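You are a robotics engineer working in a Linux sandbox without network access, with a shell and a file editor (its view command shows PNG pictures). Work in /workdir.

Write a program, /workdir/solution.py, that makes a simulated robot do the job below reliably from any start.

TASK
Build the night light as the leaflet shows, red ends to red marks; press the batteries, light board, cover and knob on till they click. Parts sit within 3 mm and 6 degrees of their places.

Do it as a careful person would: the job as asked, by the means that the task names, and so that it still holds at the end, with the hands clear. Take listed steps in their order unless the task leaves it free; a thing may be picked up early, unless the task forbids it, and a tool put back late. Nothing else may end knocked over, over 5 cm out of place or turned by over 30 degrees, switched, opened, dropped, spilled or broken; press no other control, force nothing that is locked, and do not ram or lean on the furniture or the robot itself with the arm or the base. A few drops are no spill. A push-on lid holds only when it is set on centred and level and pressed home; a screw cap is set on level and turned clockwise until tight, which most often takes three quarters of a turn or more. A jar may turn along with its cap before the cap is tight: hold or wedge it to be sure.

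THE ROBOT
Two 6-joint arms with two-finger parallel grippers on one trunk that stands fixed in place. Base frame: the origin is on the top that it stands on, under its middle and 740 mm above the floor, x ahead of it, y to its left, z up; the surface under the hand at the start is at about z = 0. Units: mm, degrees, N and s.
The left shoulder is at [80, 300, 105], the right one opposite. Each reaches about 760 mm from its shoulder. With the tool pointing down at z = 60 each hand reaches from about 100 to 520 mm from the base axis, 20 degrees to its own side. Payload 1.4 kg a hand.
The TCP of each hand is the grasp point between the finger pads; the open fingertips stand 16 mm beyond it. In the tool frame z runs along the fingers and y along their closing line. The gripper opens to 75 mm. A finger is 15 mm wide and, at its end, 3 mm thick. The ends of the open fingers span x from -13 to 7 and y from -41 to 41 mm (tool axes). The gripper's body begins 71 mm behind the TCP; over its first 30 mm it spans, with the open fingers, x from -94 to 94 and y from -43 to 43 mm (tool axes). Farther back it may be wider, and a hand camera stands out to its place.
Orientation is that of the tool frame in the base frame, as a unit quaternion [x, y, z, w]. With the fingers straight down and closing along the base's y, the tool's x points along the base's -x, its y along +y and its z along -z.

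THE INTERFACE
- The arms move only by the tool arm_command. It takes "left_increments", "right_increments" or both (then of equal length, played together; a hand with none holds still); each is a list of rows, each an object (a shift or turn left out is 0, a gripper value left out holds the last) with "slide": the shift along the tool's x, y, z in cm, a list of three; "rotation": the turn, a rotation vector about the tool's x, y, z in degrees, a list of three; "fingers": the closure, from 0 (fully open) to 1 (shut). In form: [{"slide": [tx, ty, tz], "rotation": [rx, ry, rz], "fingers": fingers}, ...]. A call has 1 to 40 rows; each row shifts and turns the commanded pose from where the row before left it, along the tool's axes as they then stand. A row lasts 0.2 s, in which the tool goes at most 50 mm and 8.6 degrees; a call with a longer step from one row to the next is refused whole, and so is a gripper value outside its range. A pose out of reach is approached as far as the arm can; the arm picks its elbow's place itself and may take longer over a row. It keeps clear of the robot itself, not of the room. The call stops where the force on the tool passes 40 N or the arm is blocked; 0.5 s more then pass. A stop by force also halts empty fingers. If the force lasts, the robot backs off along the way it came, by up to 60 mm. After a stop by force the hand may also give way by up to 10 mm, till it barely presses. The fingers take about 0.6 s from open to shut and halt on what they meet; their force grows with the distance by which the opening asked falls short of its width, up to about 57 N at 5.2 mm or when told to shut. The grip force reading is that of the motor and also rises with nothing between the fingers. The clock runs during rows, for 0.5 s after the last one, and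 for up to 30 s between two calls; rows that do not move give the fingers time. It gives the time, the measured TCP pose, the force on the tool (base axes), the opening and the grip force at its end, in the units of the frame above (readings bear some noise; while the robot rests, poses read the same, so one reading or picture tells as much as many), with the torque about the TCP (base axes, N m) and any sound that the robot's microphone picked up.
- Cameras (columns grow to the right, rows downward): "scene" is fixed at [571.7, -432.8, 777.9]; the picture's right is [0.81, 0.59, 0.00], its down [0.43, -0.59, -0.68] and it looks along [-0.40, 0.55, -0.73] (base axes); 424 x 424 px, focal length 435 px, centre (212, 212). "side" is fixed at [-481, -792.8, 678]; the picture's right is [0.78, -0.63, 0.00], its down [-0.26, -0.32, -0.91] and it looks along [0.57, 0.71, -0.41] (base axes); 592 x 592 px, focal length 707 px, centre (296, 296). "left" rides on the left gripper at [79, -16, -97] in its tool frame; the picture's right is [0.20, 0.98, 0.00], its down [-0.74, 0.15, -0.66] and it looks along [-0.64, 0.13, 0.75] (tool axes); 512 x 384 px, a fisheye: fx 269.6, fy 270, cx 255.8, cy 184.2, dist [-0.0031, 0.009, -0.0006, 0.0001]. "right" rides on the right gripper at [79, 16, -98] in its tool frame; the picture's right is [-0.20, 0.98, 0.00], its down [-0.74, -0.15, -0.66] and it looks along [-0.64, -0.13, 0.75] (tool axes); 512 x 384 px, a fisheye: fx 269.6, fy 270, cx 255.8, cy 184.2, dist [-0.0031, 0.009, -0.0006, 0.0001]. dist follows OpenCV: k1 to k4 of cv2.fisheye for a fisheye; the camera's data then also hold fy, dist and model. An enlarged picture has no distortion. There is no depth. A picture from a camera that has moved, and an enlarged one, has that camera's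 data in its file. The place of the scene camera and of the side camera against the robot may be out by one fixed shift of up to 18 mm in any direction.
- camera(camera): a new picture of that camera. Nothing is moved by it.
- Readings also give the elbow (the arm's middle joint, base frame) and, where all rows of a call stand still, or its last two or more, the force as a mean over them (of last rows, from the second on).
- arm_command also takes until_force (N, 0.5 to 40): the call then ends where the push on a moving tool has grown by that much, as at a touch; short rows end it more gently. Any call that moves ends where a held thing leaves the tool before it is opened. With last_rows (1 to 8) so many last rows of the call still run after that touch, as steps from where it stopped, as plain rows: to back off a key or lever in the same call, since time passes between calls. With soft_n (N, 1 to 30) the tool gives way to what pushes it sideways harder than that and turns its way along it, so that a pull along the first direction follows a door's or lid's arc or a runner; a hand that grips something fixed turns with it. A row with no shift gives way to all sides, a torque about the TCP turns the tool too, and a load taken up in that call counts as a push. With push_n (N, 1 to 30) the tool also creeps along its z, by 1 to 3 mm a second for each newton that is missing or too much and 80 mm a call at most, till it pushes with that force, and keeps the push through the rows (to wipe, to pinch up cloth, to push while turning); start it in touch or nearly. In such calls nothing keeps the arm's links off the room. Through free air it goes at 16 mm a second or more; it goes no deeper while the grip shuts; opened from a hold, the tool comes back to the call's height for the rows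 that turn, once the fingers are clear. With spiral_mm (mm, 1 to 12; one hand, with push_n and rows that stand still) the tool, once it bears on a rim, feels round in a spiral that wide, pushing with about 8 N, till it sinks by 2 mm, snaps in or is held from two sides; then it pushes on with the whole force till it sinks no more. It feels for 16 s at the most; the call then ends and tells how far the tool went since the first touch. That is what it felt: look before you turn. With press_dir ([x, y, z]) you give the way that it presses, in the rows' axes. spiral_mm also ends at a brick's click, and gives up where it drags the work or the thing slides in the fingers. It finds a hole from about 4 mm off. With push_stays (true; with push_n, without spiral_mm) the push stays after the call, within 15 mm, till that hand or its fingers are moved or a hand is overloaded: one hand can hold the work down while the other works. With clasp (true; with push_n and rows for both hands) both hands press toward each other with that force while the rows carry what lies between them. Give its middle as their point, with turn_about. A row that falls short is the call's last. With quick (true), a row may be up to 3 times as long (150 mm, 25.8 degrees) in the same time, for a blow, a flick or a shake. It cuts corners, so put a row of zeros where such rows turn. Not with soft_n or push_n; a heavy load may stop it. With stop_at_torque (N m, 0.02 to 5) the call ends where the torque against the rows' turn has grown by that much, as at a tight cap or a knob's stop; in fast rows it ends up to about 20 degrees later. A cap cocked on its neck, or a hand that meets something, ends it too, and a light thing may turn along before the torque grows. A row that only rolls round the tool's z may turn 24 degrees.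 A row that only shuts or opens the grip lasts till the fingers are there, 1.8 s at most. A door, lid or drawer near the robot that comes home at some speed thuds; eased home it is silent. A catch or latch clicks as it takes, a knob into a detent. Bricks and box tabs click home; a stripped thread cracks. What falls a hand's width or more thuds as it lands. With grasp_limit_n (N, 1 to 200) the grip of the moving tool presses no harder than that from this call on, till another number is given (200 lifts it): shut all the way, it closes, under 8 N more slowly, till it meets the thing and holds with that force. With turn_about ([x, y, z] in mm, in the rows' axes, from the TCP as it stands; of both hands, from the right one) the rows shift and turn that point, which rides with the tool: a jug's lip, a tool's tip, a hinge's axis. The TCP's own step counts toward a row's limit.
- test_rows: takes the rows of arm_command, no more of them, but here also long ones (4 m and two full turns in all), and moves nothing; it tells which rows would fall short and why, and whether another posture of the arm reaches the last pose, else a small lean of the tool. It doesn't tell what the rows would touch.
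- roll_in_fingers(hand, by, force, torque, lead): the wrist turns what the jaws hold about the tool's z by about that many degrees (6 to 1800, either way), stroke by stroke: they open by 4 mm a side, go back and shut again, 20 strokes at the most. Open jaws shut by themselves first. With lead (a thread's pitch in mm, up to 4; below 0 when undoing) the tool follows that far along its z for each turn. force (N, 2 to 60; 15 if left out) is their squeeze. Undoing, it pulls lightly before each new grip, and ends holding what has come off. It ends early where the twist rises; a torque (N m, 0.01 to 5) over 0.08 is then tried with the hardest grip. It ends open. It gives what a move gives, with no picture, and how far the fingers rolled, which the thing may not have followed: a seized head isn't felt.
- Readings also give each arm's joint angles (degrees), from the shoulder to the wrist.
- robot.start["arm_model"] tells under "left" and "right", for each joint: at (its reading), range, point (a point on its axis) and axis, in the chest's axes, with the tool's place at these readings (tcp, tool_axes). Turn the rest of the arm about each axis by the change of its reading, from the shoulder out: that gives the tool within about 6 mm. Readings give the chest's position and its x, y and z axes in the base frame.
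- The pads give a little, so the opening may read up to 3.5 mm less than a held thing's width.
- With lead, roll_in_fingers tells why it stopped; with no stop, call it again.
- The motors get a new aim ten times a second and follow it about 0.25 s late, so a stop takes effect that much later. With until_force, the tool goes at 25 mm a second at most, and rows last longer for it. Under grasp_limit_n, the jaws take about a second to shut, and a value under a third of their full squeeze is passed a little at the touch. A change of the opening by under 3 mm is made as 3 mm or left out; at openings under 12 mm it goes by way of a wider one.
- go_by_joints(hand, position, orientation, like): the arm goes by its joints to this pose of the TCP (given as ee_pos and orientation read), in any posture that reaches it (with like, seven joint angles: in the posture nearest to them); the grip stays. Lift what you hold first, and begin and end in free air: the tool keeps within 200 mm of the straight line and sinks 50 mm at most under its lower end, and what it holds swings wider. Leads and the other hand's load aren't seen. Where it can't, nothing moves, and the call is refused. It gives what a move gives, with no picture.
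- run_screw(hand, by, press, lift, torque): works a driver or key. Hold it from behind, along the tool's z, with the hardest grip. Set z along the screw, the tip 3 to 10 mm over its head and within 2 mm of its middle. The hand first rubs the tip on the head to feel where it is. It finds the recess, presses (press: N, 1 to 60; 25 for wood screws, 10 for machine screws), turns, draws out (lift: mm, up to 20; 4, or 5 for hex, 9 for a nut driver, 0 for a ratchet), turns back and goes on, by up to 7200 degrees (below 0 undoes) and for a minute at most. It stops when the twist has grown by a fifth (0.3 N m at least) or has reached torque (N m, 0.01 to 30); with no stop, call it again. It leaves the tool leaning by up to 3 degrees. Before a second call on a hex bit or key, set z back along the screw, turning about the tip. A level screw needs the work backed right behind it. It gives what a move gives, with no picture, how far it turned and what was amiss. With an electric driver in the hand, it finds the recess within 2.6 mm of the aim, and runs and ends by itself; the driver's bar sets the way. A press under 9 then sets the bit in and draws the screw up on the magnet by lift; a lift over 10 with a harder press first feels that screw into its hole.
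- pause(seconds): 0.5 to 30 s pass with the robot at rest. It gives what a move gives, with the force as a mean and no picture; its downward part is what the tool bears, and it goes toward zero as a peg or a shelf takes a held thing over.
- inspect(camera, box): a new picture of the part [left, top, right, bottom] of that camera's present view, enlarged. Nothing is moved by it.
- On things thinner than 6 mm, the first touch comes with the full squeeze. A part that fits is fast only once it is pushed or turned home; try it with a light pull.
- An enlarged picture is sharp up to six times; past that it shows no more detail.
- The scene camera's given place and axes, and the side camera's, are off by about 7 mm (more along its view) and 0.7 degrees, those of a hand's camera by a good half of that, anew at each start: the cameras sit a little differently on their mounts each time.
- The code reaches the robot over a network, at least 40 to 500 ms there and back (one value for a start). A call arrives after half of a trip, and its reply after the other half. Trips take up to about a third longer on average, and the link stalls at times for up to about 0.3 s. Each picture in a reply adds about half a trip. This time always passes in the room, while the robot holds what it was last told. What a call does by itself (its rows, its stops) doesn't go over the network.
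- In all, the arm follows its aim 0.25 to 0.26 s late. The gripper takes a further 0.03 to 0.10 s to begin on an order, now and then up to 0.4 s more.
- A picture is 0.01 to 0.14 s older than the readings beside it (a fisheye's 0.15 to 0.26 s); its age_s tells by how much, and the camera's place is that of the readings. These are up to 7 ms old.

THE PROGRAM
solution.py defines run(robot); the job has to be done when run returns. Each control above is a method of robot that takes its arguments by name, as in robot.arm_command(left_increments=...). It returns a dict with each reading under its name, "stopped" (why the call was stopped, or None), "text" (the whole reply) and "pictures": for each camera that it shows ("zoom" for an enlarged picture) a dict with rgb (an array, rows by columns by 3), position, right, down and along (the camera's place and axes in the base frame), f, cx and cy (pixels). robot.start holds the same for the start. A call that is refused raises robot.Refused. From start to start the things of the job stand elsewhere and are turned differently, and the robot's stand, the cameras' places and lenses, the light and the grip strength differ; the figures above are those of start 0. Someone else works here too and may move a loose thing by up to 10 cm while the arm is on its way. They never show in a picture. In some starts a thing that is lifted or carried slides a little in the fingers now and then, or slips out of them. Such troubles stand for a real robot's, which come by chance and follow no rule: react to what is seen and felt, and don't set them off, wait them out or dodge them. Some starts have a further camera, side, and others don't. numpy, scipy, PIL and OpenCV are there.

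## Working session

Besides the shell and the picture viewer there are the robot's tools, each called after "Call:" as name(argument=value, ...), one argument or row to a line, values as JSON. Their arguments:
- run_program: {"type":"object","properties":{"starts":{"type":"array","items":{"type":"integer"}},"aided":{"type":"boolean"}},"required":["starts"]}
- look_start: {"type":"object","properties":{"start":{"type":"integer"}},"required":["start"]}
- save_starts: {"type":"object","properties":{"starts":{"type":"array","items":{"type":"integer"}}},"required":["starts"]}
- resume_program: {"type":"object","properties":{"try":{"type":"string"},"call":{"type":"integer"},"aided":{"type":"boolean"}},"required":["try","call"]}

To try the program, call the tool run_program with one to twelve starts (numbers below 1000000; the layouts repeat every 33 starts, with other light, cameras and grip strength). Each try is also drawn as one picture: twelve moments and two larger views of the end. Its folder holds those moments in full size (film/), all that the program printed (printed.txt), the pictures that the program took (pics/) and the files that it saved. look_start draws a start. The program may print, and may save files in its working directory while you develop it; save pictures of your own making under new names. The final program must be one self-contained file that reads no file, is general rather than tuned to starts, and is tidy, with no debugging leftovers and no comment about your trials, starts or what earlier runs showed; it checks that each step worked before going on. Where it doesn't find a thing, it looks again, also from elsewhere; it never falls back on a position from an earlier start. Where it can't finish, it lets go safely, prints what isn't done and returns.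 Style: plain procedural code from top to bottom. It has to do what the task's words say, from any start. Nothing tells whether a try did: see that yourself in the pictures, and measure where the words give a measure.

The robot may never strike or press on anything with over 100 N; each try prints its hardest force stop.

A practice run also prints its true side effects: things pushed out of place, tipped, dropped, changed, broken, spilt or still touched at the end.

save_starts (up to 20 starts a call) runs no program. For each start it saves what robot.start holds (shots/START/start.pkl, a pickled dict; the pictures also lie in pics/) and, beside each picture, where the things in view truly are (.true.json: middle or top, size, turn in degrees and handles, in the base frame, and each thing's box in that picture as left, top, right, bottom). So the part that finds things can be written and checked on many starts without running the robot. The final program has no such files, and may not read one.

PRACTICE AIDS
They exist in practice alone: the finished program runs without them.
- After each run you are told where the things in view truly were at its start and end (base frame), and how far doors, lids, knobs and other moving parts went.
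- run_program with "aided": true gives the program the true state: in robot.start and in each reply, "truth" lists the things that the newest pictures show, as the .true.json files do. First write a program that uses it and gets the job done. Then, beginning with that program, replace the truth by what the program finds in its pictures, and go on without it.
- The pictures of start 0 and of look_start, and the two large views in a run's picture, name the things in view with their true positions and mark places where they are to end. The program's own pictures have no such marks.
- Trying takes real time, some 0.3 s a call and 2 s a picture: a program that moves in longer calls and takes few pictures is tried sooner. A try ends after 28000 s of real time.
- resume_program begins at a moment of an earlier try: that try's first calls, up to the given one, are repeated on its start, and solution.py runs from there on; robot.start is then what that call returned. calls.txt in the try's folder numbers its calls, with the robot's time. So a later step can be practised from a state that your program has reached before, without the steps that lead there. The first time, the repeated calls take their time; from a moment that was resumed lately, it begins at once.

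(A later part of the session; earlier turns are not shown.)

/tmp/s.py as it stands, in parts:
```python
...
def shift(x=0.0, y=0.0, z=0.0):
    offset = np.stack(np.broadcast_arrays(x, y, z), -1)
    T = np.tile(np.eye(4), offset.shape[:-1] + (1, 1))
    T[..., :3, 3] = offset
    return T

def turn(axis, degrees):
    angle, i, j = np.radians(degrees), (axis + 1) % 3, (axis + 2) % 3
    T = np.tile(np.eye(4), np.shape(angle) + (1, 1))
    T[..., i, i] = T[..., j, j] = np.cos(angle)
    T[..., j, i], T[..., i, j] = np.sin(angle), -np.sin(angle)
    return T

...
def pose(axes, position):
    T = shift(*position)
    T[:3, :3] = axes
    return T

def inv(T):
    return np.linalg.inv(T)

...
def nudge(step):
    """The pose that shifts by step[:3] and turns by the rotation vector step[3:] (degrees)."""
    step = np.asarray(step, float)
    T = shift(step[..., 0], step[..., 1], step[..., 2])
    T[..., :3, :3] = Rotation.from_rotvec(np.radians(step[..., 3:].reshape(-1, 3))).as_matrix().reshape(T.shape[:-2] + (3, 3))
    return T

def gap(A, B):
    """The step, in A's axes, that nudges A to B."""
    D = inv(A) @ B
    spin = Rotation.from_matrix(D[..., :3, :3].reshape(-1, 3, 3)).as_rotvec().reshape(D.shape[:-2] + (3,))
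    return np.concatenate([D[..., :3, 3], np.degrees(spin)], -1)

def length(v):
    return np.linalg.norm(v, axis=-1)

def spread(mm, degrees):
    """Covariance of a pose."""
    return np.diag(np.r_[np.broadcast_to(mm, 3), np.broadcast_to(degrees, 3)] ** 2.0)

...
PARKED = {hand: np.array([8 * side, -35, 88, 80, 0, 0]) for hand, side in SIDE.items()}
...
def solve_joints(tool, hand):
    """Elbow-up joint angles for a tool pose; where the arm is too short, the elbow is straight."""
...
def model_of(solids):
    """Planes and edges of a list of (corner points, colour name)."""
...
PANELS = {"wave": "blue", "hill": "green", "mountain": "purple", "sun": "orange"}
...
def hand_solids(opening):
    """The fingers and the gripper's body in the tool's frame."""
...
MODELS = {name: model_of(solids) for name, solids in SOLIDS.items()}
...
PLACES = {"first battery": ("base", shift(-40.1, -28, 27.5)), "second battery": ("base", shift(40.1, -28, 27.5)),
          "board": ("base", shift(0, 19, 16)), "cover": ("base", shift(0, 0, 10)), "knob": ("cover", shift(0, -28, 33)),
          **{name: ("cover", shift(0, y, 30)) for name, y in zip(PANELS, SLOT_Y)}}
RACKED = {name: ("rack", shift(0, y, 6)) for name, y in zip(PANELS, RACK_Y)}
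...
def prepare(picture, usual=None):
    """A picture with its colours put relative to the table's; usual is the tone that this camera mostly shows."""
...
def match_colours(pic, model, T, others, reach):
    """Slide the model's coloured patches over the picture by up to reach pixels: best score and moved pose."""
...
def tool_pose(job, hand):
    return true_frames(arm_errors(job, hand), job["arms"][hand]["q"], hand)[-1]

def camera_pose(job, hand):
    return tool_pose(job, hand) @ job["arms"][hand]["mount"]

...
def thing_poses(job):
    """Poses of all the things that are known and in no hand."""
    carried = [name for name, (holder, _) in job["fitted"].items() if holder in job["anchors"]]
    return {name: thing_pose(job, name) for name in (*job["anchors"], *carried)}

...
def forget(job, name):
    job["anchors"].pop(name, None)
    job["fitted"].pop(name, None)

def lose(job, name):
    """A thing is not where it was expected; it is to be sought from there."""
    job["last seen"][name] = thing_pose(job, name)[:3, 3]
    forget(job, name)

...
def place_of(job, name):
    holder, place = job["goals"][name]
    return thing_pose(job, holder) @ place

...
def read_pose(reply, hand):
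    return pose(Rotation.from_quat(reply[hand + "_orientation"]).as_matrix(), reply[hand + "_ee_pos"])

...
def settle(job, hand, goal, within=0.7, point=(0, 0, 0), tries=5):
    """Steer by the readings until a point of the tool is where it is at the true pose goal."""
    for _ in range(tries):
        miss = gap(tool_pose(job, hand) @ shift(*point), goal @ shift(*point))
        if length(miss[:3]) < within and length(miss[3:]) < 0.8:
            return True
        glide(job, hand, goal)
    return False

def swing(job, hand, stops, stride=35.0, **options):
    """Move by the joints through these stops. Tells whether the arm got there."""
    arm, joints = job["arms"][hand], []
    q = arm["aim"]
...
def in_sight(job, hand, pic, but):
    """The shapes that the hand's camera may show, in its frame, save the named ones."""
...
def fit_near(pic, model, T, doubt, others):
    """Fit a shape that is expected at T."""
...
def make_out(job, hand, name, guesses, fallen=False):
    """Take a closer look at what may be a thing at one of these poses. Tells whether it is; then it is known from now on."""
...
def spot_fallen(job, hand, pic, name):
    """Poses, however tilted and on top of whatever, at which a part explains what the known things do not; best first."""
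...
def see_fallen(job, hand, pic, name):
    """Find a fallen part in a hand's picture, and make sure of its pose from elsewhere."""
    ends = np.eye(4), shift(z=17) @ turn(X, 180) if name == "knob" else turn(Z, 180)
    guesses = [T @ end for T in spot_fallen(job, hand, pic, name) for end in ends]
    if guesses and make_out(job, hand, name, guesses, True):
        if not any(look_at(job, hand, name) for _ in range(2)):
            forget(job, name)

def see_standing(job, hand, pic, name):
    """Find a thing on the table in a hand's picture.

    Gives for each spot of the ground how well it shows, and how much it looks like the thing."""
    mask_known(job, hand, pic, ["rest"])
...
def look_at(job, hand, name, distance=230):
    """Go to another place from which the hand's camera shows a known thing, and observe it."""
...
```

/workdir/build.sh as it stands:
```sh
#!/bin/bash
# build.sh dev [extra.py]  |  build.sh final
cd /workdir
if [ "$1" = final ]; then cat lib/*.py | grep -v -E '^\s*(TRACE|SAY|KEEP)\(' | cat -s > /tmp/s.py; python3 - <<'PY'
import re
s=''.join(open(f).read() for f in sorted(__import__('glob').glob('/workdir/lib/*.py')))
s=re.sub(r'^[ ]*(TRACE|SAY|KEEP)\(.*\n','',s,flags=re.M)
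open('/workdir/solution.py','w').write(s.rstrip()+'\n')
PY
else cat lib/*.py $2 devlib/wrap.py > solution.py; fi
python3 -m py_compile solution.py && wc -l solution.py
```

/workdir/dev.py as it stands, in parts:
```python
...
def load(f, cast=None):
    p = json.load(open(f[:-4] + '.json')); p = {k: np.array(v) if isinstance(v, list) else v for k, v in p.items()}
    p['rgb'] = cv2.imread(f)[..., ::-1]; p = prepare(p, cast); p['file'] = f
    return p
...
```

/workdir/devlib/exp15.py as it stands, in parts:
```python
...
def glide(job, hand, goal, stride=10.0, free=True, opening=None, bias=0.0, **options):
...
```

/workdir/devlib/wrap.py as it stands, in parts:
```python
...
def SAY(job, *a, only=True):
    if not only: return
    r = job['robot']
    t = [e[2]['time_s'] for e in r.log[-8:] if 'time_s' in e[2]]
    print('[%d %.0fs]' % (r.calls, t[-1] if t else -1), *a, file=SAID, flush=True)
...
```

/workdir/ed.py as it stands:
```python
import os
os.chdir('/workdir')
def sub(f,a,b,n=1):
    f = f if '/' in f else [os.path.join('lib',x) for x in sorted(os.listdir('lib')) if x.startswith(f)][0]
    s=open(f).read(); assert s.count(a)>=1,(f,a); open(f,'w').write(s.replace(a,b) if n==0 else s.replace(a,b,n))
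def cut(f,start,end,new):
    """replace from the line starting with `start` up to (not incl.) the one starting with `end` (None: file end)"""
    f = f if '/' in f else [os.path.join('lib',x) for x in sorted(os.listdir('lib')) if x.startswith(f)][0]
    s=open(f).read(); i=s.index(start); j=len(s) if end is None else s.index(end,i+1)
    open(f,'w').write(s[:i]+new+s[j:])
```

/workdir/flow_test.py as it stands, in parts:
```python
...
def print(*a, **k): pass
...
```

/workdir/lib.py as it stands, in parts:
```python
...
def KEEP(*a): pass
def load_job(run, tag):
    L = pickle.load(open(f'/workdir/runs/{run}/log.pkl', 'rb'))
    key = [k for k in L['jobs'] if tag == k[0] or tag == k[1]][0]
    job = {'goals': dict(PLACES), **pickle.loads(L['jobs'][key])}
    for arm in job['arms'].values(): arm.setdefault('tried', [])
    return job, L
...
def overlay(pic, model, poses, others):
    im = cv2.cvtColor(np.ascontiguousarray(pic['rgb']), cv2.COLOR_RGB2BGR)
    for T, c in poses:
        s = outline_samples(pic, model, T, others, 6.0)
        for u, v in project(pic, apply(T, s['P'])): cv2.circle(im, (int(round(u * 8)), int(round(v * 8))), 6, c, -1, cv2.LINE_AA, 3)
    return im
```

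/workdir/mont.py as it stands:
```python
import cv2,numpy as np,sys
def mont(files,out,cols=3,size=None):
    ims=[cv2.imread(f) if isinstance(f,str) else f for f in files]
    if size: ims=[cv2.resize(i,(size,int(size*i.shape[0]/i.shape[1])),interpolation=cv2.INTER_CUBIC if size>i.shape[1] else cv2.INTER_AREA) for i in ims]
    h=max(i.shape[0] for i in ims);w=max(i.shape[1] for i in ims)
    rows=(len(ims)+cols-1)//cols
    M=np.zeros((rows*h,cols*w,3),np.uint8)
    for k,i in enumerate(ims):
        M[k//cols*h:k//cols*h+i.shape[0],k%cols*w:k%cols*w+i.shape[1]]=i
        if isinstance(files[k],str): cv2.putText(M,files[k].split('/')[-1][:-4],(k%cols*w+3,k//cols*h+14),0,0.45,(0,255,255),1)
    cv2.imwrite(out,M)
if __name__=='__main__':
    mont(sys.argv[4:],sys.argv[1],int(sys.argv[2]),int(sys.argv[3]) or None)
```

```bash
cd /workdir && cat > t.py <<'EOF'
import pickle, glob, re, numpy as np, sys
from lib import *
np.set_printoptions(precision=2, suppress=True, linewidth=220, sign=' ', floatmode='fixed')
L=pickle.load(open('runs/067_start146/log.pkl','rb'))['log']; hand='left'
T=read_pose(L[0][2],hand)
for k,(name,kw,r,_) in enumerate(L):
    if name=='arm_command' and 'left_increments' in kw:
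        rows=kw[hand+'_increments']
        for row in rows: T=T@nudge(np.r_[np.array(row['slide'])*10,row['rotation']])
        T1=read_pose(r,hand); q1=solve_joints(T1,hand); a=solve_joints(T,hand); d=a-q1
        if k>118: print('%3d %2d'%(k,len(rows)),'aim',a[1:4],'lag',d[1:4],'h %5.2f'%(d[1]+d[2]/2),'pitch %5.2f'%d[1:4].sum(),'z aim %.1f got %.1f'%(T[2,3],T1[2,3]),np.array(r.get('left_mean force',[0])), 'SHORT' if 'as far as' in r['text'] else '', r['stopped'] or '')
EOF
python3 t.py
```

```text
119 13 aim [ 29.20  44.30  61.26] lag [-0.20 -0.33 -0.15] h -0.36 pitch -0.68 z aim 265.2 got 261.3 [ 1.59 -1.56  1.60]  
120 13 aim [ 29.72  44.05  61.27] lag [ 0.40 -0.97  0.37] h -0.09 pitch -0.20 z aim 262.4 got 260.7 [-1.09  0.79 -0.87]  
121 16 aim [ 38.99  21.52  74.83] lag [ 2.53 -4.84  2.86] h  0.11 pitch  0.55 z aim 284.4 got 285.4 [-2.68  2.63 -3.38]  
122 18 aim [ 31.43  40.77  63.75] lag [ 0.86 -1.83  0.87] h -0.05 pitch -0.09 z aim 262.1 got 260.5 [ 2.61 -2.18  2.80]  
123 13 aim [ 30.88  41.73  62.90] lag [ 0.28 -0.41 -0.23] h  0.07 pitch -0.37 z aim 262.9 got 262.4 [-0.87  0.87 -1.09]  
124 13 aim [ 30.29  43.15  61.80] lag [ 0.06 -0.27 -0.26] h -0.07 pitch -0.47 z aim 261.8 got 260.2 [ 0.83 -0.84  0.87]  
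125 13 aim [ 30.09  43.24  61.83] lag [-0.41  0.92 -0.78] h  0.05 pitch -0.27 z aim 262.9 got 263.4 [ 0.46 -0.47  0.60]  
126 16 aim [ 38.40  23.72  73.53] lag [ 0.91 -1.85  1.36] h -0.01 pitch  0.42 z aim 280.1 got 280.7 [-2.76  2.75 -3.31]  
127 18 aim [ 30.02  42.72  62.79] lag [-0.43  0.66 -0.30] h -0.11 pitch -0.07 z aim 264.5 got 264.3 [ 2.79 -2.67  3.19]  
128 13 aim [ 29.50  44.12  61.95] lag [-0.27 -0.19 -0.28] h -0.37 pitch -0.74 z aim 262.2 got 258.2 [ 1.56 -1.21  1.25]  
129 13 aim [ 29.79  43.29  62.05] lag [-0.17  0.34 -0.46] h  0.00 pitch -0.29 z aim 264.8 got 264.4 [ 0.31 -0.20  0.24]  
130 13 aim [ 29.60  44.01  61.61] lag [-0.18  0.03 -0.32] h -0.17 pitch -0.47 z aim 263.0 got 260.9 [ 1.32 -1.17  1.28]  
131 16 aim [ 38.45  23.01  73.93] lag [ 1.99 -4.14  2.47] h -0.08 pitch  0.32 z aim 282.9 got 282.1 [-3.11  2.69 -3.51]  
132 18 aim [ 31.63  40.70  63.51] lag [ 0.52 -0.94  0.74] h  0.05 pitch  0.32 z aim 261.5 got 262.0 [ 2.08 -1.85  2.28]  
133 13 aim [ 31.02  42.31  62.63] lag [ 0.42 -1.91  0.83] h -0.54 pitch -0.67 z aim 259.0 got 252.8 [ 1.95 -1.72  1.69]  
134 13 aim [ 30.97  41.20  62.84] lag [ 0.54 -1.24  0.61] h -0.09 pitch -0.10 z aim 265.6 got 264.1 [-0.93  0.88 -1.15]  
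135 13 aim [ 31.08  42.10  62.29] lag [ 0.53 -0.91  0.40] h  0.07 pitch  0.02 z aim 260.4 got 260.4 [-1.06  0.99 -1.18]  
136 16 aim [ 39.75  20.75  75.32] lag [ 3.12 -4.27  3.27] h  0.99 pitch  2.11 z aim 281.0 got 291.4 [-3.74  3.32 -3.72]  
137 18 aim [ 32.65  39.64  64.95] lag [-0.07 -0.19  0.00] h -0.16 pitch -0.25 z aim 256.0 got 254.3 [ 1.28 -0.79  1.18]  
138 13 aim [ 30.80  41.58  63.04] lag [-0.98  0.87 -0.71] h -0.54 pitch -0.82 z aim 264.4 got 259.8 [ 1.85 -1.60  1.22]  
139 13 aim [ 29.91  42.58  62.36] lag [-0.81  0.92 -0.51] h -0.35 pitch -0.41 z aim 267.4 got 265.1 [ 0.39 -0.01  0.10]  
140 13 aim [ 30.18  42.61  62.68] lag [-0.10 -0.47  0.23] h -0.34 pitch -0.35 z aim 264.1 got 261.0 [ 0.76 -0.52  0.40]  
141 16 aim [ 38.36  22.80  74.25] lag [ 0.32  0.81  0.70] h  0.72 pitch  1.82 z aim 284.0 got 293.2 [-3.51  2.90 -3.10]  
142 19 aim [ 30.31  44.13  62.13] lag [ 0.02  0.09 -0.07] h  0.07 pitch  0.04 z aim 255.0 got 255.7 [ 2.54 -2.34  3.06]  
143 13 aim [ 30.93  42.88  62.29] lag [ 0.60 -0.88  0.33] h  0.15 pitch  0.04 z aim 257.0 got 257.5 [-1.28  0.99 -1.10]  
144 13 aim [ 31.22  41.91  62.64] lag [-0.05 -0.18 -0.15] h -0.14 pitch -0.37 z aim 259.7 got 258.0 [ 1.07 -0.80  0.99]  
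145 13 aim [ 30.53  42.64  61.93] lag [-0.17 -0.01 -0.47] h -0.17 pitch -0.64 z aim 262.8 got 260.3 [ 1.47 -1.43  1.41]  
146 16 aim [ 38.59  22.79  73.95] lag [ 1.38 -2.45  1.60] h  0.15 pitch  0.53 z aim 282.8 got 284.6 [-3.15  2.70 -3.47]  
147 18 aim [ 30.91  41.83  62.86] lag [-0.07  0.02 -0.08] h -0.06 pitch -0.14 z aim 262.2 got 261.7 [ 2.10 -2.12  2.38]  
148 13 aim [ 30.31  43.12  62.04] lag [-0.63  0.37 -0.52] h -0.45 pitch -0.78 z aim 261.3 got 257.1 [ 1.29 -1.32  1.01]  
149 13 aim [ 29.76  43.45  61.61] lag [-0.46  0.01 -0.25] h -0.45 pitch -0.70 z aim 264.9 got 260.6 [-0.55  0.12 -0.82]  
150 13 aim [ 30.05  42.93  62.03] lag [-0.20 -0.45  0.14] h -0.42 pitch -0.51 z aim 264.7 got 260.7 [-0.12  0.07 -0.70]  
151 16 aim [ 38.28  22.81  74.03] lag [ 1.81 -1.79  1.89] h  0.91 pitch  1.91 z aim 285.2 got 295.1 [-3.65  3.55 -3.84]  
152 19 aim [ 31.41  41.93  63.66] lag [-0.48  0.89 -0.29] h -0.03 pitch  0.13 z aim 255.5 got 256.3 [ 2.72 -2.60  3.19]  
153 13 aim [ 30.01  43.39  62.37] lag [-0.64  0.45 -0.60] h -0.41 pitch -0.79 z aim 261.5 got 257.5 [ 1.80 -1.58  1.54]  
154 13 aim [ 29.85  42.80  62.06] lag [-0.71  0.56 -0.58] h -0.43 pitch -0.73 z aim 267.2 got 263.3 [ 1.57 -1.14  1.02]  
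155 13 aim [ 29.81  43.39  62.14] lag [-0.43  0.44 -0.43] h -0.21 pitch -0.42 z aim 263.7 got 261.9 [ 0.94 -0.83  1.01]  
```

```bash
cd /workdir && cat lib.py; cat fallen.py | head -60; ls runs/055_start177/pics | sed -n '/38[0-9]_/,$p' | grep png | tr '\n' ' '; cat runs/055_start177/pics/387*.json
```

```text
import json, glob, pickle, os, sys, time
for _f in sorted(glob.glob('/workdir/lib/*.py')): exec(compile(open(_f).read(), _f, 'exec'))
from mont import mont
np.set_printoptions(precision=2, suppress=True, linewidth=220)
TRUE = {'lamp base': 'base', 'slotted cover': 'cover', 'panel rack': 'rack', 'light board': 'board', 'battery': 'first battery', 'battery2': 'second battery', 'dimmer knob': 'knob', 'battery rest': 'rest', 'leaflet': 'leaflet', **{p + ' panel': p for p in PANELS}}
def true_pose(t):
    return shift(*t['centre'][:2], t['foot_top_z'][0] + (7.1 if t['name'] == 'battery' else 0)) @ turn(Z, t['yaw'])
def layout(s):
    th = {}
    for f in sorted(glob.glob(f'/workdir/shots/{s % 33}/pics/*.true.json')):
        for t in json.load(open(f))['things']:
            k = t['name']
            if k == 'battery' and 'battery' in th and np.hypot(*(np.array(th['battery']['centre']) - t['centre'])[:2]) > 10: k = 'battery2'
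            th[k] = t
    return {TRUE[k]: true_pose(t) for k, t in th.items()}
def SAY(job, *a, only=True): print(*a) if only else None
def TRACE(*a): pass
def KEEP(*a): pass
def load_job(run, tag):
    L = pickle.load(open(f'/workdir/runs/{run}/log.pkl', 'rb'))
    key = [k for k in L['jobs'] if tag == k[0] or tag == k[1]][0]
    job = {'goals': dict(PLACES), **pickle.loads(L['jobs'][key])}
    for arm in job['arms'].values(): arm.setdefault('tried', [])
    return job, L
_LOGS = {}
def load_trace(run, n):
    """the trace n of a run with its picture"""
    if run not in _LOGS: _LOGS[run] = pickle.load(open(f'/workdir/runs/{run}/log.pkl', 'rb'))
    L = _LOGS[run]
    t = [t for t in L['traces'] if t['n'] == n][0]
    k = sum(e[0] == 'inspect' for e in L['log'][:t['call'] + 1])
    f = sorted(glob.glob(f'/workdir/runs/{run}/pics/*_zoom.png'), key=lambda f: int(os.path.basename(f).split('_')[0]))[k - 1]
    hand = L['log'][t['call']][1]['camera']
    p = dict(L['log'][t['call']][2]['pictures']['zoom'], rgb=cv2.imread(f)[..., ::-1])
    pic = prepare(p, t['tone'])
    pic['hand'] = model_of(hand_solids(t['opening'][hand])), inv(t['mount'][hand])
    others = [pic['hand'] if k == 'hand' else (MODELS[k], P) for k, P in t['others']]
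    return t, pic, others, hand
def overlay(pic, model, poses, others):
    im = cv2.cvtColor(np.ascontiguousarray(pic['rgb']), cv2.COLOR_RGB2BGR)
    for T, c in poses:
        s = outline_samples(pic, model, T, others, 6.0)
        for u, v in project(pic, apply(T, s['P'])): cv2.circle(im, (int(round(u * 8)), int(round(v * 8))), 6, c, -1, cv2.LINE_AA, 3)
    return im
from lib import *
def truth_at(L, k, key):
    for j in list(range(k, len(L['log']))) + list(range(k, 0, -1)):
        th = L['log'][j][2].get('truth') or []; th = th['things'] if isinstance(th, dict) else th
        th = [t for t in th if t['name'] == key]
        if th: return th
def views(run, name):
    """overview pictures taken after the drop of a part, each with a job that fits it"""
    L = pickle.load(open(f'runs/{run}/log.pkl', 'rb'))
    n, tag = [k for k in L['jobs'] if k[1] == 'dropped ' + name][0]
    end = min([k[0] for k in L['jobs'] if k[0] > n] + [len(L['log'])])
    files = sorted(glob.glob(f'runs/{run}/pics/*.png'), key=lambda f: int(os.path.basename(f).split('_')[0]))
    for k in range(n, min(end + 1, len(L['log']))):
        call, kw, r, _ = L['log'][k]
        if call == 'camera' and kw['camera'] in SIDE:
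            hand = kw['camera']; job = load_job(run, tag)[0]; forget(job, name)
            take_readings(job, [e[2] for e in L['log'][:k] if 'left_ee_pos' in e[2]][-1])
            m = sum(e[0] == 'camera' and e[1]['camera'] == hand for e in L['log'][:k + 1])
            f = [f for f in files if f.endswith(hand + '.png') and not os.path.basename(f).startswith('000')][m - 1]
            pic = prepare(dict(r['pictures'][hand], rgb=cv2.imread(f)[..., ::-1]), job['arms'][hand]['tone'])
            pic['hand'] = model_of(hand_solids(job['arms'][hand]['opening'])), inv(job['arms'][hand]['mount'])
            key = {v: k for k, v in TRUE.items()}[name].replace('2', '')
            t = min(truth_at(L, k, key), key=lambda t: length(np.array(t['centre']) - job['last seen'][name]) + 1000 * any(length(np.array(t['centre']) - T[:3, 3]) < 9 for o, T in thing_poses(job).items() if o in BATTERIES))
            yield job, hand, pic, t
CASES = [('023_start6', 'board'), ('023_start12', 'board'), ('023_start17', 'board'), ('023_start22', 'knob'), ('023_start27', 'knob'), ('023_start22', 'second battery')]
if __name__ == '__main__':
    rows = []
    for run, name in CASES:
        row = []
        for job, hand, pic, t in views(run, name):
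            P = apply(inv(camera_pose(job, hand)), t['centre']); uv = project(pic, P)
            if inside(pic, uv, 20) and length(P) < 450 and len(row) < 6:
                row.append(cv2.resize(cv2.getRectSubPix(np.ascontiguousarray(pic['rgb'][..., ::-1]), (100, 100), tuple(map(float, uv))), (200, 200), interpolation=cv2.INTER_CUBIC))
        rows.append(np.hstack(row + [np.zeros((200, 200, 3), np.uint8)] * (6 - len(row))))
    cv2.imwrite('v/a.png', np.vstack(rows))
387_right.png 388_zoom.png 391_right.png 392_zoom.png 394_right.png 395_zoom.png 397_right.png 398_zoom.png 400_right.png 401_zoom.png 404_right.png 405_zoom.png 407_right.png 408_zoom.png 410_right.png 411_zoom.png 413_right.png 414_zoom.png 416_right.png 417_zoom.png 419_right.png 420_zoom.png 423_right.png 425_right.png 426_zoom.png 428_right.png 429_zoom.png 431_zoom.png 433_zoom.png 435_right.png 436_zoom.png 438_right.png 439_zoom.png 442_right.png 443_zoom.png 445_right.png 446_zoom.png 448_right.png 449_zoom.png 451_right.png 452_zoom.png 454_right.png 455_zoom.png 459_right.png 460_zoom.png 462_right.png 463_zoom.png 465_right.png 466_zoom.png 468_right.png 469_zoom.png 471_right.png 472_zoom.png 474_right.png 475_zoom.png 478_right.png 479_zoom.png 481_right.png 482_zoom.png 485_zoom.png 489_zoom.png 491_right.png 492_zoom.png {"position": [105.3, -371.8, 266.9], "right": [-0.3968, 0.8997, -0.1819], "down": [0.4212, 0.3546, 0.8348], "along": [0.8156, 0.2546, -0.5197], "f": 269.6, "cx": 255.8, "cy": 184.2, "fy": 270.0, "dist": [-0.0031, 0.009, -0.0006, 0.0001], "model": "fisheye", "age_s": 0.225}
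```

```bash
cd /workdir && sed -n 1,259p lib/30_vision.py
```

```text
# ---------------------------------------------------------------- pictures

def log_colour(rgb):
    v = np.log(np.asarray(rgb, np.float32) + 6.0)
    return np.stack([v[..., 0] - v[..., 1], v[..., 2] - v[..., 1], v.mean(-1)], -1)


def table_tone(rgb):
    """Tone of the grey table: the commonest near-neutral colour among the brighter pixels."""
    f = log_colour(cv2.GaussianBlur(rgb, (0, 0), 1.5)[::3, ::3]).reshape(-1, 3)
    f = f[(np.hypot(f[:, 0] - 0.05, f[:, 1] + 0.05) < 0.27) & (f[:, 2] > 4.3)]
    if len(f) < 100:
        return np.array([0.03, -0.03, 5.0], np.float32)
    tone = np.median(f, 0)
    for _ in range(3):
        near = f[np.hypot(f[:, 0] - tone[0], f[:, 1] - tone[1]) < 0.06]
        tone = np.median(near, 0) if len(near) else tone
    return tone


def prepare(picture, usual=None):
    """A picture with its colours put relative to the table's; usual is the tone that this camera mostly shows."""
    pic = dict(picture)
    rgb = np.ascontiguousarray(picture["rgb"])
    tone = table_tone(rgb)
    if usual is not None and (length(tone[:2] - usual[:2]) > 0.06 or abs(tone[2] - usual[2]) > 0.35):
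        tone = usual
    smooth = cv2.GaussianBlur(rgb.astype(np.float32), (0, 0), 0.7)
    pic["tone"] = tone
    pic["feature"] = log_colour(smooth) - tone
    pic["balanced"] = smooth * np.exp(-np.array([tone[0], 0, tone[1]], np.float32) - tone[2])
    pic["size"], pic["open"] = np.array(rgb.shape[1::-1]), np.ones(rgb.shape[:2], np.float32)
    pic["camera"] = pose(np.array([picture["right"], picture["down"], picture["along"]]).T, picture["position"])
    return pic


def project(pic, P):
    """Pixel of points given in the camera's frame."""
    P = np.asarray(P, float)
    if pic.get("model") == "fisheye":
        r = np.hypot(P[..., 0], P[..., 1]) + 1e-9
        a = np.arctan2(r, P[..., 2])
        k = a * np.polyval(np.r_[pic["dist"][::-1], 1.0], np.minimum(a * a, 2.0)) / r
    else:
        k = 1.0 / np.maximum(P[..., 2], 1e-3)
    return np.stack([pic["cx"] + pic["f"] * k * P[..., 0], pic["cy"] + pic.get("fy", pic["f"]) * k * P[..., 1]], -1) - 0.5


def rays(pic, uv):
    """Unit directions of pixels in the camera's frame."""
    m = (np.asarray(uv, float) + 0.5 - [pic["cx"], pic["cy"]]) / [pic["f"], pic.get("fy", pic["f"])]
    if pic.get("model") == "fisheye":
        r = np.hypot(m[..., 0], m[..., 1]) + 1e-9
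        a = r
        for _ in range(3):
            a = r / np.polyval(np.r_[pic["dist"][::-1], 1.0], a * a)
        return np.concatenate([m * (np.sin(a) / r)[..., None], np.cos(a)[..., None]], -1)
    d = np.concatenate([m, np.ones(m.shape[:-1] + (1,))], -1)
    return d / length(d)[..., None]


def inside(pic, uv, border=0.0):
    return np.all((uv >= border) & (uv <= pic["size"] - 1 - border), -1)


def sample(image, uv):
    uv = uv.astype(np.float32)
    return cv2.remap(image, uv[..., 0], uv[..., 1], cv2.INTER_LINEAR, borderMode=cv2.BORDER_REPLICATE)


def likeness(feature, colour):
    """From 0 to 1: how much these pixels look like the colour with this number."""
    a, b, light = feature[..., 0], feature[..., 1], feature[..., 2]
    ra, rb, _, width = TONES[colour]
    strength, name = np.hypot(a, b), NAMES[colour]
    if width:
        off = np.degrees(np.arctan2(a * rb - b * ra, a * ra + b * rb))
        like = ramp(strength / np.hypot(ra, rb), 0.2, 0.6) * np.exp(-0.5 * (off / width) ** 2)
        return like * ramp(strength, 1.05, 0.8) if name in ("wood", "brown") else like
    grey = ramp(strength, 0.3, 0.15)
    if name == "dark":
        return grey * ramp(light, -0.3, -0.9)
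    if name == "shade":
        return ramp(light, -0.3, -0.9)
    if name in ("white", "paper"):
        return grey * ramp(light, -0.5, 0.15)
    return grey * ramp(light, -1.1, -0.6)


def colour_map(pic, colour, blur):
    key = ("map", colour, blur)
    if key not in pic:
        pic[key] = cv2.GaussianBlur(likeness(pic["feature"], colour).astype(np.float32), (0, 0), blur)
    return pic[key]


# ---------------------------------------------------------------- fitting a shape to a picture

def cast_rays(model, T, directions):
    """Distance to the model at pose T (camera frame) along each ray, and the solid that is met (-1: none)."""
    back = inv(T)
    planes = model["planes"]
    toward = (directions @ back[:3, :3].T).astype(np.float32) @ planes[:, :3].T
    toward[toward == 0] = 1e-9
    t = -(planes[:, :3] @ back[:3, 3].astype(np.float32) + planes[:, 3]) / toward
    enter = np.maximum.reduceat(np.where(toward < 0, t, -np.inf), model["first"], axis=1)
    leave = np.minimum.reduceat(np.where(toward > 0, t, np.inf), model["first"], axis=1)
    enter[(enter > leave) | (enter < 0)] = np.inf
    distance = enter.min(1)
    return distance, np.where(np.isfinite(distance), enter.argmin(1), -1)


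def colours_along(scene, directions):
    """Distance, model number and colour that each ray meets first in a list of (model, pose)."""
    distance = np.full(len(directions), np.inf)
    which, colour = np.full(len(directions), -1), np.zeros(len(directions), int)
    for n, (model, T) in enumerate(scene):
        d, solid = cast_rays(model, T, directions)
        nearer = d < distance
        distance[nearer], which[nearer], colour[nearer] = d[nearer], n, model["colour"][solid[nearer]]
    return distance, which, colour


def outline_samples(pic, model, T, others, spacing=7.0):
    """Points on the visible edges where the model's colour changes, with both colours and the edge's normal."""
    eye = inv(T)[:3, 3]
    A, B = model["points"][model["ends"]].transpose(1, 0, 2)
    facing = np.einsum("ijk,ik->ij", model["normals"], eye - A) > 0
    ahead = (apply(T, A)[:, 2] > 20) & (apply(T, B)[:, 2] > 20)
    edge = np.flatnonzero((facing[:, 0] != facing[:, 1]) & ahead)
    pixels = length(project(pic, apply(T, A[edge])) - project(pic, apply(T, B[edge])))
    count = np.where(pixels > 2.5, np.clip(np.round(pixels / spacing), 1, 120), 0).astype(int)
    edge = np.repeat(edge, count)
    t = (np.arange(len(edge)) - np.repeat(np.cumsum(count) - count, count) + 0.5) / np.repeat(count, count)
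    P = A[edge] + t[:, None] * (B - A)[edge]
    uv = project(pic, apply(T, P))
    keep = inside(pic, uv, 4)
    edge, t, P, uv = edge[keep], t[keep], P[keep], uv[keep]
    way = project(pic, apply(T, P + 1e-3 * (B - A)[edge])) - uv
    normal = way[:, ::-1] * [1, -1] / (length(way)[:, None] + 1e-12)
    outward = model["normals"][edge].sum(1)
    normal *= np.sign(np.sum((project(pic, apply(T, P + 0.01 * outward)) - uv) * normal, 1))[:, None]
    probes = rays(pic, uv[None] + np.array([-2.2, -0.3, 0.3, 2.2])[:, None, None] * normal).reshape(-1, 3)
    distance, which, colour = (v.reshape(4, -1) for v in colours_along([(model, T)] + list(others), probes))
    own, depth = model["colour"][model["owner"][edge]], length(apply(T, P))
    keep = (which[1] == 0) & (colour[0] == own) & (colour[1] == own) & (colour[2] != own) & (colour[2] == colour[3])
    keep &= (distance[1] > depth - 4.0) & (distance[2] > depth - 1.5) & (distance[3] > depth - 4.0)
    for side in (-7.0, 7.0):
        keep &= colours_along(others, rays(pic, uv + side * normal))[0] > depth - 2.0
    return {"edge": edge[keep], "t": t[keep], "P": P[keep], "normal": normal[keep], "own": own[keep], "beyond": colour[2][keep]}


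def find_edges(pic, samples, uv, reach):
    """Offset along each sample's normal to the best edge between its two colours, and how sure that is."""
    steps = np.arange(-reach - 3, reach + 4.0)
    line = uv[:, None] + steps[None, :, None] * samples["normal"][:, None]
    across = samples["normal"][:, None, ::-1] * [1.2, -1.2]
    rgb, feature = (sum(sample(pic[k], line + s * across) for s in (-1, 0, 1)) / 3 for k in ("balanced", "feature"))
    signal, score = np.zeros(line.shape[:2]), np.zeros((len(uv), len(steps) - 4))
    for own, beyond in set(zip(samples["own"], samples["beyond"])):
        m = (samples["own"] == own) & (samples["beyond"] == beyond)
        tinted = [(c, sign) for c, sign in ((own, 1), (beyond, -1)) if TONES[c, 3]]
        brighter = np.sign(TONES[own, 2] - TONES[beyond, 2])
        if not tinted or "shade" in (NAMES[own], NAMES[beyond]) or (NAMES[own], NAMES[beyond]) == ("dark", "wood"):
            signal[m] = brighter * rgb[m].mean(-1)
            light = brighter * feature[m][..., 2]
            score[m] = ramp(light[:, :-4] - light[:, 4:], 0.05, 0.4)
            if NAMES[own] == "dark" and not tinted:
                score[m] *= ramp(np.hypot(feature[m][:, :-4, 0], feature[m][:, :-4, 1]), 0.45, 0.25)
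            continue
        hue = CHROMA[own] - CHROMA[beyond]
        signal[m] = rgb[m] @ (hue / length(hue))
        for c, sign in tinted:
            like = sign * likeness(feature[m], c)
            score[m] += ramp(like[:, :-4] - like[:, 4:], 0.05, 0.5) / len(tinted)
        if NAMES[own] in PANELS.values():
            vivid = np.maximum(rgb[m] @ CHROMA[own], 1e-3)
            paler = ramp(vivid[:, 4:] / vivid[:, :-4], 0.8, 0.5) * likeness(feature[m][:, :-4], own)
            score[m] = np.maximum(score[m], 0.6 * paler)
    slope = signal[:, 1:-3] - signal[:, 3:-1]
    left, mid, right = slope[:, :-2], slope[:, 1:-1], slope[:, 2:]
    peak = (mid >= left) & (mid > right) & (mid > 0.01)
    offset = steps[3:-3] + np.where(peak, 0.5 * (left - right) / np.minimum(left - 2 * mid + right, -1e-9), 0)
    sure = peak * score[:, 1:-1] * np.sqrt(np.maximum(mid, 0) / (mid.max(1, keepdims=True).clip(1e-6)))
    sure *= inside(pic, line[:, 3:-3], 2)
    best = (sure * np.exp(-0.5 * (offset / (0.7 * reach)) ** 2)).argmax(1)
    rows = np.arange(len(uv))
    return offset[rows, best], sure[rows, best]


def edge_slopes(pic, T, P, normal):
    """Pixels of the points, and how they move along their normals with each part of a nudge."""
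    C = apply(T, P)
    uv = project(pic, C)
    g = np.stack([np.sum((project(pic, C + 0.01 * axis) - uv) * normal, 1) / 0.01 for axis in T[:3, :3].T], 1)
    return uv, np.hstack([g, np.radians(np.cross(P, g))])


def fit_pose(pic, model, T, doubt, others=(), prior=None, reaches=(12, 12, 8, 5, 4, 3)):
    """Refine the model's pose T in the camera's frame by its edges. doubt is the covariance of the prior pose.

    Gives the pose, its covariance, the share of its edge points that were found, and their number; also the step
    from there to the pose that the edges alone tell, with its covariance (noise)."""
    prior = T if prior is None else prior
    known, close = inv(doubt), max(1.5, 0.3 * pic["f"] / length(T[:3, 3]))
    for n, reach in enumerate(reaches):
        if n % 2 == 0:
            samples = outline_samples(pic, model, T, others)
        if len(samples["P"]) < 8:
            return {"pose": prior, "doubt": doubt, "share": 0.0, "count": 0}
        uv, J = edge_slopes(pic, T, samples["P"], samples["normal"])
        offset, sure = find_edges(pic, samples, uv, reach)
        step, pull = np.zeros(6), gap(T, prior)
        for scale in (reach, 0.6 * reach, max(0.4 * reach, close), max(0.4 * reach, close)):
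            weight = sure * np.maximum(1 - ((offset - J @ step) / (1.5 * scale)) ** 2, 0) ** 2
            weight *= min(1.0, 80.0 / (weight.sum() + 1e-9))
            total = known + J.T @ (weight[:, None] * J)
            step = np.linalg.solve(total, known @ pull + J.T @ (weight * offset))
        T = T @ nudge(step)
        found = (sure > 0.2) & (np.abs(offset - J @ step) < close)
    noise = inv(total - known + 1e-5 * np.eye(6))
    return {"pose": T, "doubt": inv(total), "share": float(found.mean()), "count": int(found.sum()),
            "step": noise @ J.T @ (weight * (offset - J @ step)), "noise": noise}


def match_colours(pic, model, T, others, reach):
    """Slide the model's coloured patches over the picture by up to reach pixels: best score and moved pose."""
    uv = project(pic, apply(T, model["points"]))
    low, high = uv.min(0), uv.max(0)
    rim = 0.15 * max(high - low)
    low, high = np.maximum(low - rim, -reach), np.minimum(high + rim, pic["size"] + reach)
    if (high - low).min() < 4:
        return 0.0, T
    cell = max(1.0, np.sqrt(np.prod(high - low) / 1500))
    grid = np.stack(np.meshgrid(np.arange(low[0], high[0], cell), np.arange(low[1], high[1], cell)), -1)
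    _, solid = cast_rays(model, T, rays(pic, grid).reshape(-1, 3))
    label = np.where(solid >= 0, model["colour"][solid], -1).reshape(grid.shape[:2])
    n = int(np.ceil(reach / cell))
    wide = np.stack(np.meshgrid(*(low[k] + cell * np.arange(-n, label.shape[1 - k] + n) for k in (0, 1))), -1)
    behind = colours_along(others, rays(pic, wide).reshape(-1, 3))[0] > length(apply(T, model["points"])).min()
    seen = (inside(pic, wide) & behind.reshape(wide.shape[:2])).astype(np.float32)
    score, shares = np.zeros((2 * n + 1, 2 * n + 1)), 0.0
    for colour in np.unique(label[label >= 0]):
        area = (label == colour).astype(np.float32)
        ring = cv2.dilate(area, np.ones((7, 7))) - area
        like = sample(colour_map(pic, colour, round(0.5 * cell + 0.5)), wide) * seen
        means = [cv2.matchTemplate(like, m, cv2.TM_CCORR) / (cv2.matchTemplate(seen, m, cv2.TM_CCORR) + 0.25 * m.sum() + 1)
                 for m in (area, ring)]
        share = min(area.sum(), 25.0) * (1.0 if TONES[colour, 3] or NAMES[colour] == "dark" else 0.3)
        score += 1.25 * share * (means[0] - means[1])
        shares += share
    if not shares:
        return 0.0, T
    v, u = np.unravel_index(score.argmax(), score.shape)
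    middle = (low + high) / 2
    a, b = rays(pic, middle), rays(pic, middle + cell * np.array([u - n, v - n]))
    return float(score.max() / shares), nudge(np.r_[0, 0, 0, np.degrees(np.cross(a, b))]) @ T
```

```bash
cd /workdir && rm -f v/*.png && cat > t.py <<'EOF'
from lib import *
job,L=load_job('056_start177','pick sun')
job['last seen']['sun']=place_of(job,'sun')[:3,3]; forget(job,'sun')
seat=place_of(job,'sun'); print('seat',seat[:3,3])
files=sorted(glob.glob('runs/055_start177/pics/*.png'))
files=[f for f in files if int(os.path.basename(f)[:3])>=387]
ims=[]
for f,z in list(zip(files,files[1:]))[:24]:
    if not f.endswith('right.png') or not z.endswith('zoom.png'): continue
    hand='right'; arm=job['arms'][hand]
    def load(f):
        p=json.load(open(f[:-3]+'json')); p['rgb']=cv2.imread(f)[...,::-1]
        pic=prepare(p,arm['tone']); pic['hand']=model_of(hand_solids(13)),inv(arm['mount']); return pic
    pic=load(f)
    r=L['log'][0][2]; p0=r['pictures'][hand]
    nominal=inv(read_pose(r,hand))@pose(np.array([p0['right'],p0['down'],p0['along']]).T,p0['position'])
    arm['q']=solve_joints(pic['camera']@inv(nominal),hand); arm['opening']=13
    job['arms']['left']['q']=PARKED['left']
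    g=spot_fallen(job,hand,pic,'sun')
    zp=load(z); back=inv(camera_pose(job,hand)); others=in_sight(job,hand,zp,['sun'])
    fit=fit_near(zp,MODELS['sun'],back@seat,spread(4,3),others)
    print(os.path.basename(f),'seat fit share %.2f n %d match %.2f'%(fit['share'],fit['count'],match_colours(zp,MODELS['sun'],fit['pose'],others,2)[0]), 'best off',gap(seat,g[0]) if g else None)
    ims.append(cv2.resize(overlay(zp,MODELS['sun'],[(back@g[0],(255,0,255)),(fit['pose'],(0,255,0))] if g else [],others),(300,300)))
cv2.imwrite('v/a.png',np.vstack([np.hstack(ims[k:k+4]) for k in (0,4,8)]))
EOF
python3 t.py 2>&1 | cut -c1-230
```

```text
seat [ 262.36 -226.54   40.31]
  fallen sun [(0.051, array([ 405., -205.,   61.])), (0.051, array([ 409., -205.,   60.])), (0.053, array([ 316., -123.,   73.])), (0.042, array([ 340., -154.,   33.])), (0.058, array([ 313., -174.,    2.])), (0.055, array([ 335.,
387_right.png seat fit share 0.97 n 92 match 0.34 best off [ -50.34   52.05  -38.15    2.1    -6.88 -166.61]
  fallen sun [(0.126, array([ 268., -205.,  151.])), (0.126, array([ 273., -205.,  147.])), (0.16, array([ 282., -226.,   39.])), (0.161, array([ 271., -234.,   39.])), (0.159, array([ 274., -232.,   38.])), (0.16, array([ 284., -
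391_right.png seat fit share 0.99 n 124 match 0.38 best off [ 7.61  8.52 -1.08  1.29 -4.97 -5.7 ]
  fallen sun [(0.064, array([ 299., -216.,  147.])), (0.065, array([ 263., -235.,  133.])), (0.063, array([ 319., -216.,   36.])), (0.062, array([ 283., -229.,   21.])), (0.056, array([ 283., -164.,   86.])), (0.058, array([ 278.,
394_right.png seat fit share 0.97 n 76 match 0.32 best off [   8.58    0.31   92.6  -163.09  -18.9    18.6 ]
  fallen sun [(0.234, array([ 301., -285.,   89.])), (0.228, array([ 331., -303.,   62.])), (0.227, array([ 329., -303.,   64.])), (0.225, array([ 329., -306.,   59.])), (0.226, array([ 275., -304.,   58.])), (0.221, array([ 359.,
397_right.png seat fit share 0.99 n 88 match 0.48 best off [  59.92   36.33   49.03    3.87 -104.07   10.14]
  fallen sun [(0.141, array([ 292., -301.,   69.])), (0.154, array([ 290., -287.,   94.])), (0.154, array([ 289., -287.,   90.])), (0.154, array([ 289., -287.,   91.])), (0.151, array([ 292., -285.,   82.])), (0.171, array([ 275.,
400_right.png seat fit share 1.00 n 66 match 0.50 best off [ 14.83  12.12 -14.49 -12.72  -2.36 176.24]
  fallen sun [(0.08, array([ 291., -224.,   40.])), (0.08, array([ 356., -186.,   44.])), (0.081, array([ 397., -249.,   49.])), (0.081, array([ 376., -210.,   51.])), (0.082, array([ 376., -292.,   55.])), (0.081, array([ 347., -
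404_right.png seat fit share 0.99 n 82 match 0.32 best off [ 69.68 111.14  14.65  86.65 -36.34 -46.35]
  fallen sun [(0.084, array([ 291., -200.,   28.])), (0.083, array([ 263., -218.,  137.])), (0.078, array([ 277., -150.,   69.])), (0.076, array([ 278., -138.,   69.])), (0.077, array([ 298., -148.,   57.])), (0.079, array([ 295.,
407_right.png seat fit share 0.98 n 45 match 0.24 best off [-25.99  29.47 -12.04  16.3   16.6    4.72]
  fallen sun [(0.059, array([ 277., -193.,   95.])), (0.027, array([360., -57.,  25.])), (0.053, array([ 280., -223.,   57.])), (0.058, array([ 271., -238.,   60.])), (0.058, array([ 268., -243.,   65.])), (0.049, array([ 284., -2
410_right.png seat fit share 0.97 n 38 match 0.27 best off [-32.98  16.17  54.73  15.39  62.13  -5.76]
  fallen sun [(0.097, array([ 283., -201.,    7.])), (0.094, array([ 303., -192.,   10.])), (0.096, array([ 283., -218.,   36.])), (0.079, array([ 304., -199.,   19.])), (0.08, array([ 303., -199.,   19.])), (0.102, array([ 281., 
413_right.png seat fit share 1.00 n 60 match 0.37 best off [-13.02  18.64 -17.95   0.19   1.67   0.24]
  fallen sun [(0.196, array([ 250., -344.,  130.])), (0.154, array([ 276., -195.,   29.])), (0.151, array([ 276., -196.,   26.])), (0.138, array([ 270., -198.,  156.])), (0.118, array([ 281., -233.,   80.])), (0.162, array([ 265.,
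416_right.png seat fit share 0.89 n 74 match 0.34 best off [116.71 -16.58  90.2   -9.62 -97.47 -10.18]
  fallen sun [(0.02, array([ 319., -159.,   58.])), (0.019, array([ 291., -243.,   39.])), (0.019, array([ 283., -258.,   60.])), (0.018, array([ 281., -261.,   54.])), (0.022, array([ 285., -229.,  149.])), (0.018, array([ 299., 
419_right.png seat fit share 0.96 n 22 match 0.11 best off [  2.95  22.34 108.42  41.01 169.78   5.83]
  fallen sun [(0.057, array([ 419., -199.,   39.])), (0.06, array([ 321., -220.,   57.])), (0.059, array([ 369., -210.,   60.])), (0.058, array([ 324., -217.,   58.])), (0.057, array([ 419., -200.,   37.])), (0.059, array([ 258., 
425_right.png seat fit share 0.97 n 103 match 0.35 best off [ -4.41  59.28  16.53  43.97 -81.26 -95.48]
```

View /workdir/v/a.png

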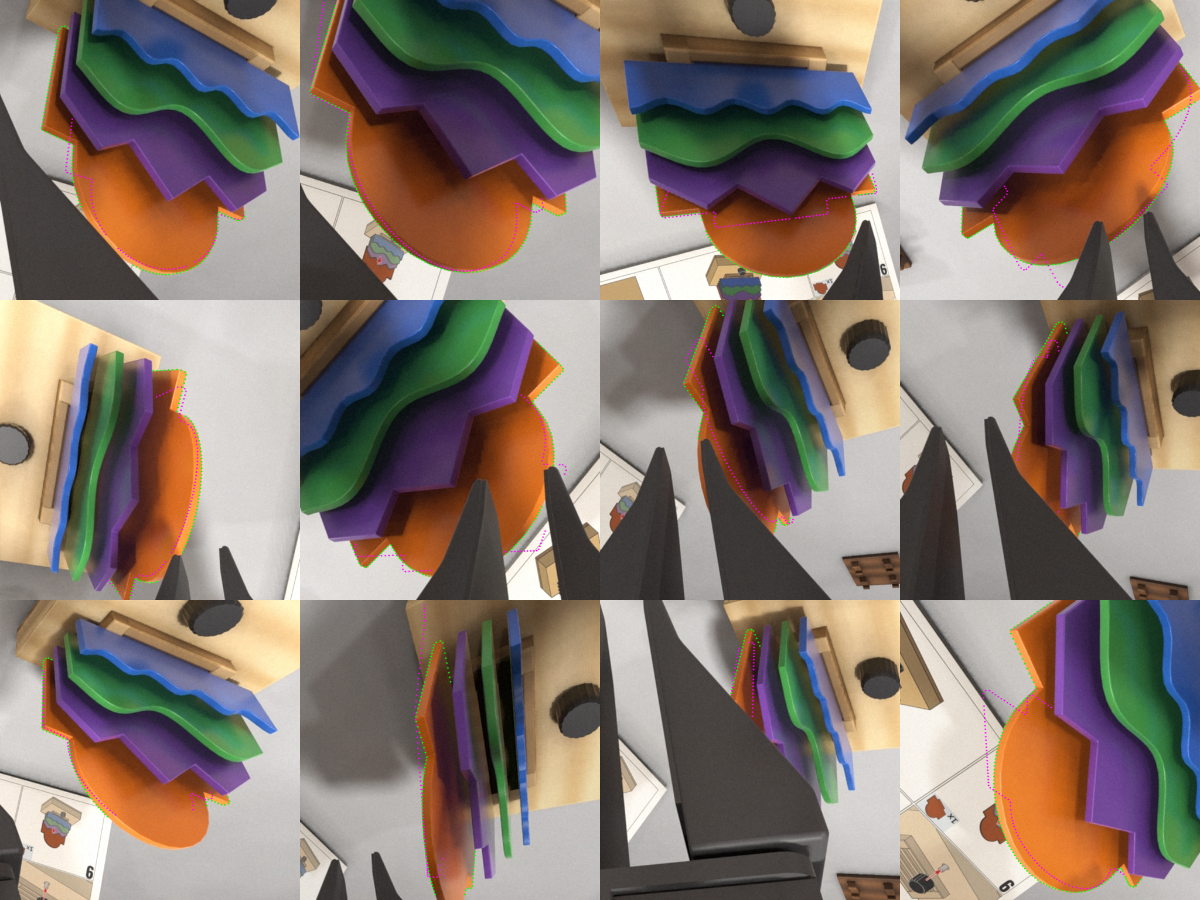

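```bash
cd /workdir && rm -rf /tmp/lib_055 && cp -r lib /tmp/lib_055 && cat > t.py <<'EOF'
from ed import *
sub('55','''    """Steer by the readings until a point of the tool is where it is at the true pose goal."""
    for _ in range(tries):
        miss = gap(tool_pose(job, hand) @ shift(*point), goal @ shift(*point))
        if length(miss[:3]) < within and length(miss[3:]) < 0.8:
            return True
        glide(job, hand, goal)
    SAY(job, '    unsettled', miss)
    return False
''','''    """Steer by the readings until a point of the tool is where it is at the true pose goal.

    An arm with a nearly straight elbow lands less surely, so it has further tries to come at least close."""
    stretched = job["arms"][hand]["q"][2] < 55
    for allowed in [within] * tries + [max(within, 2.0)] * (4 if stretched else 0):
        miss = gap(tool_pose(job, hand) @ shift(*point), goal @ shift(*point))
        if length(miss[:3]) < allowed and length(miss[3:]) < 0.8:
            return
        glide(job, hand, goal)
    SAY(job, '    unsettled', miss)
''')
sub('58','''    """Find a fallen part in a hand's picture, and make sure of its pose from elsewhere."""
    ends = np.eye(4), shift(z=17) @ turn(X, 180) if name == "knob" else turn(Z, 180)
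    guesses = [T @ end for T in spot_fallen(job, hand, pic, name) for end in ends]
    if guesses and make_out(job, hand, name, guesses, True):
        if not any(look_at(job, hand, name) for _ in range(2)):
            forget(job, name)
''','''    """Find a fallen part in a hand's picture, and make sure of its pose from elsewhere.

    A panel that was last seen at one of its slots may stand there, mostly hidden by the others."""
    ends, known = (np.eye(4), shift(z=17) @ turn(X, 180) if name == "knob" else turn(Z, 180)), thing_poses(job)
    slots = [known[holder] @ place for holder, place in (PLACES[name], RACKED[name]) if holder in known] if name in PANELS else []
    standing = [T for T in slots if length(T[:3, 3] - job["last seen"][name]) < 50]
    fallen = [T @ end for T in spot_fallen(job, hand, pic, name) for end in ends]
    if any(guesses and make_out(job, hand, name, guesses, True) for guesses in (standing, fallen)):
        if not any(look_at(job, hand, name) for _ in range(2)):
            forget(job, name)
''')
EOF
python3 t.py; grep -n "settle(" lib/*.py; cat > devlib/exp16.py <<'EOF'


plain_panel_amiss = panel_amiss
DONE = []
def panel_amiss(job):
    """practice only: once the lamp is built, lose a panel on purpose so that it is searched and fitted anew"""
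    found = plain_panel_amiss(job)
    if found or DONE:
        return found
    DONE.append(1)
    n = int(abs(job['robot'].start['left_ee_pos'][2]) * 10) % 6
    name = ('sun', 'sun', 'mountain', 'sun', 'hill', 'sun')[n]
    print('forced loss of', name, 'at call', job['robot'].calls)
    SAY(job, '===== forced', name); KEEP(job, 'forced')
    lose(job, name)
    return name
EOF
./build.sh dev devlib/exp16.py
```

```text
lib/55_motion.py:83:def settle(job, hand, goal, within=0.7, point=(0, 0, 0), tries=5):
lib/70_handling.py:85:    settle(job, hand, tool_at(0), 1.2, tries=3)
lib/70_handling.py:115:    settle(job, hand, tool_at(10), 1.0, TIPS)
lib/70_handling.py:188:    settle(job, hand, tool_at(heights[0]), 2.5, tries=2)
lib/70_handling.py:338:        settle(job, hand, tool_at(steps[0]), 0.6, arm["grip"][:3, 3])
2425 solution.py
```

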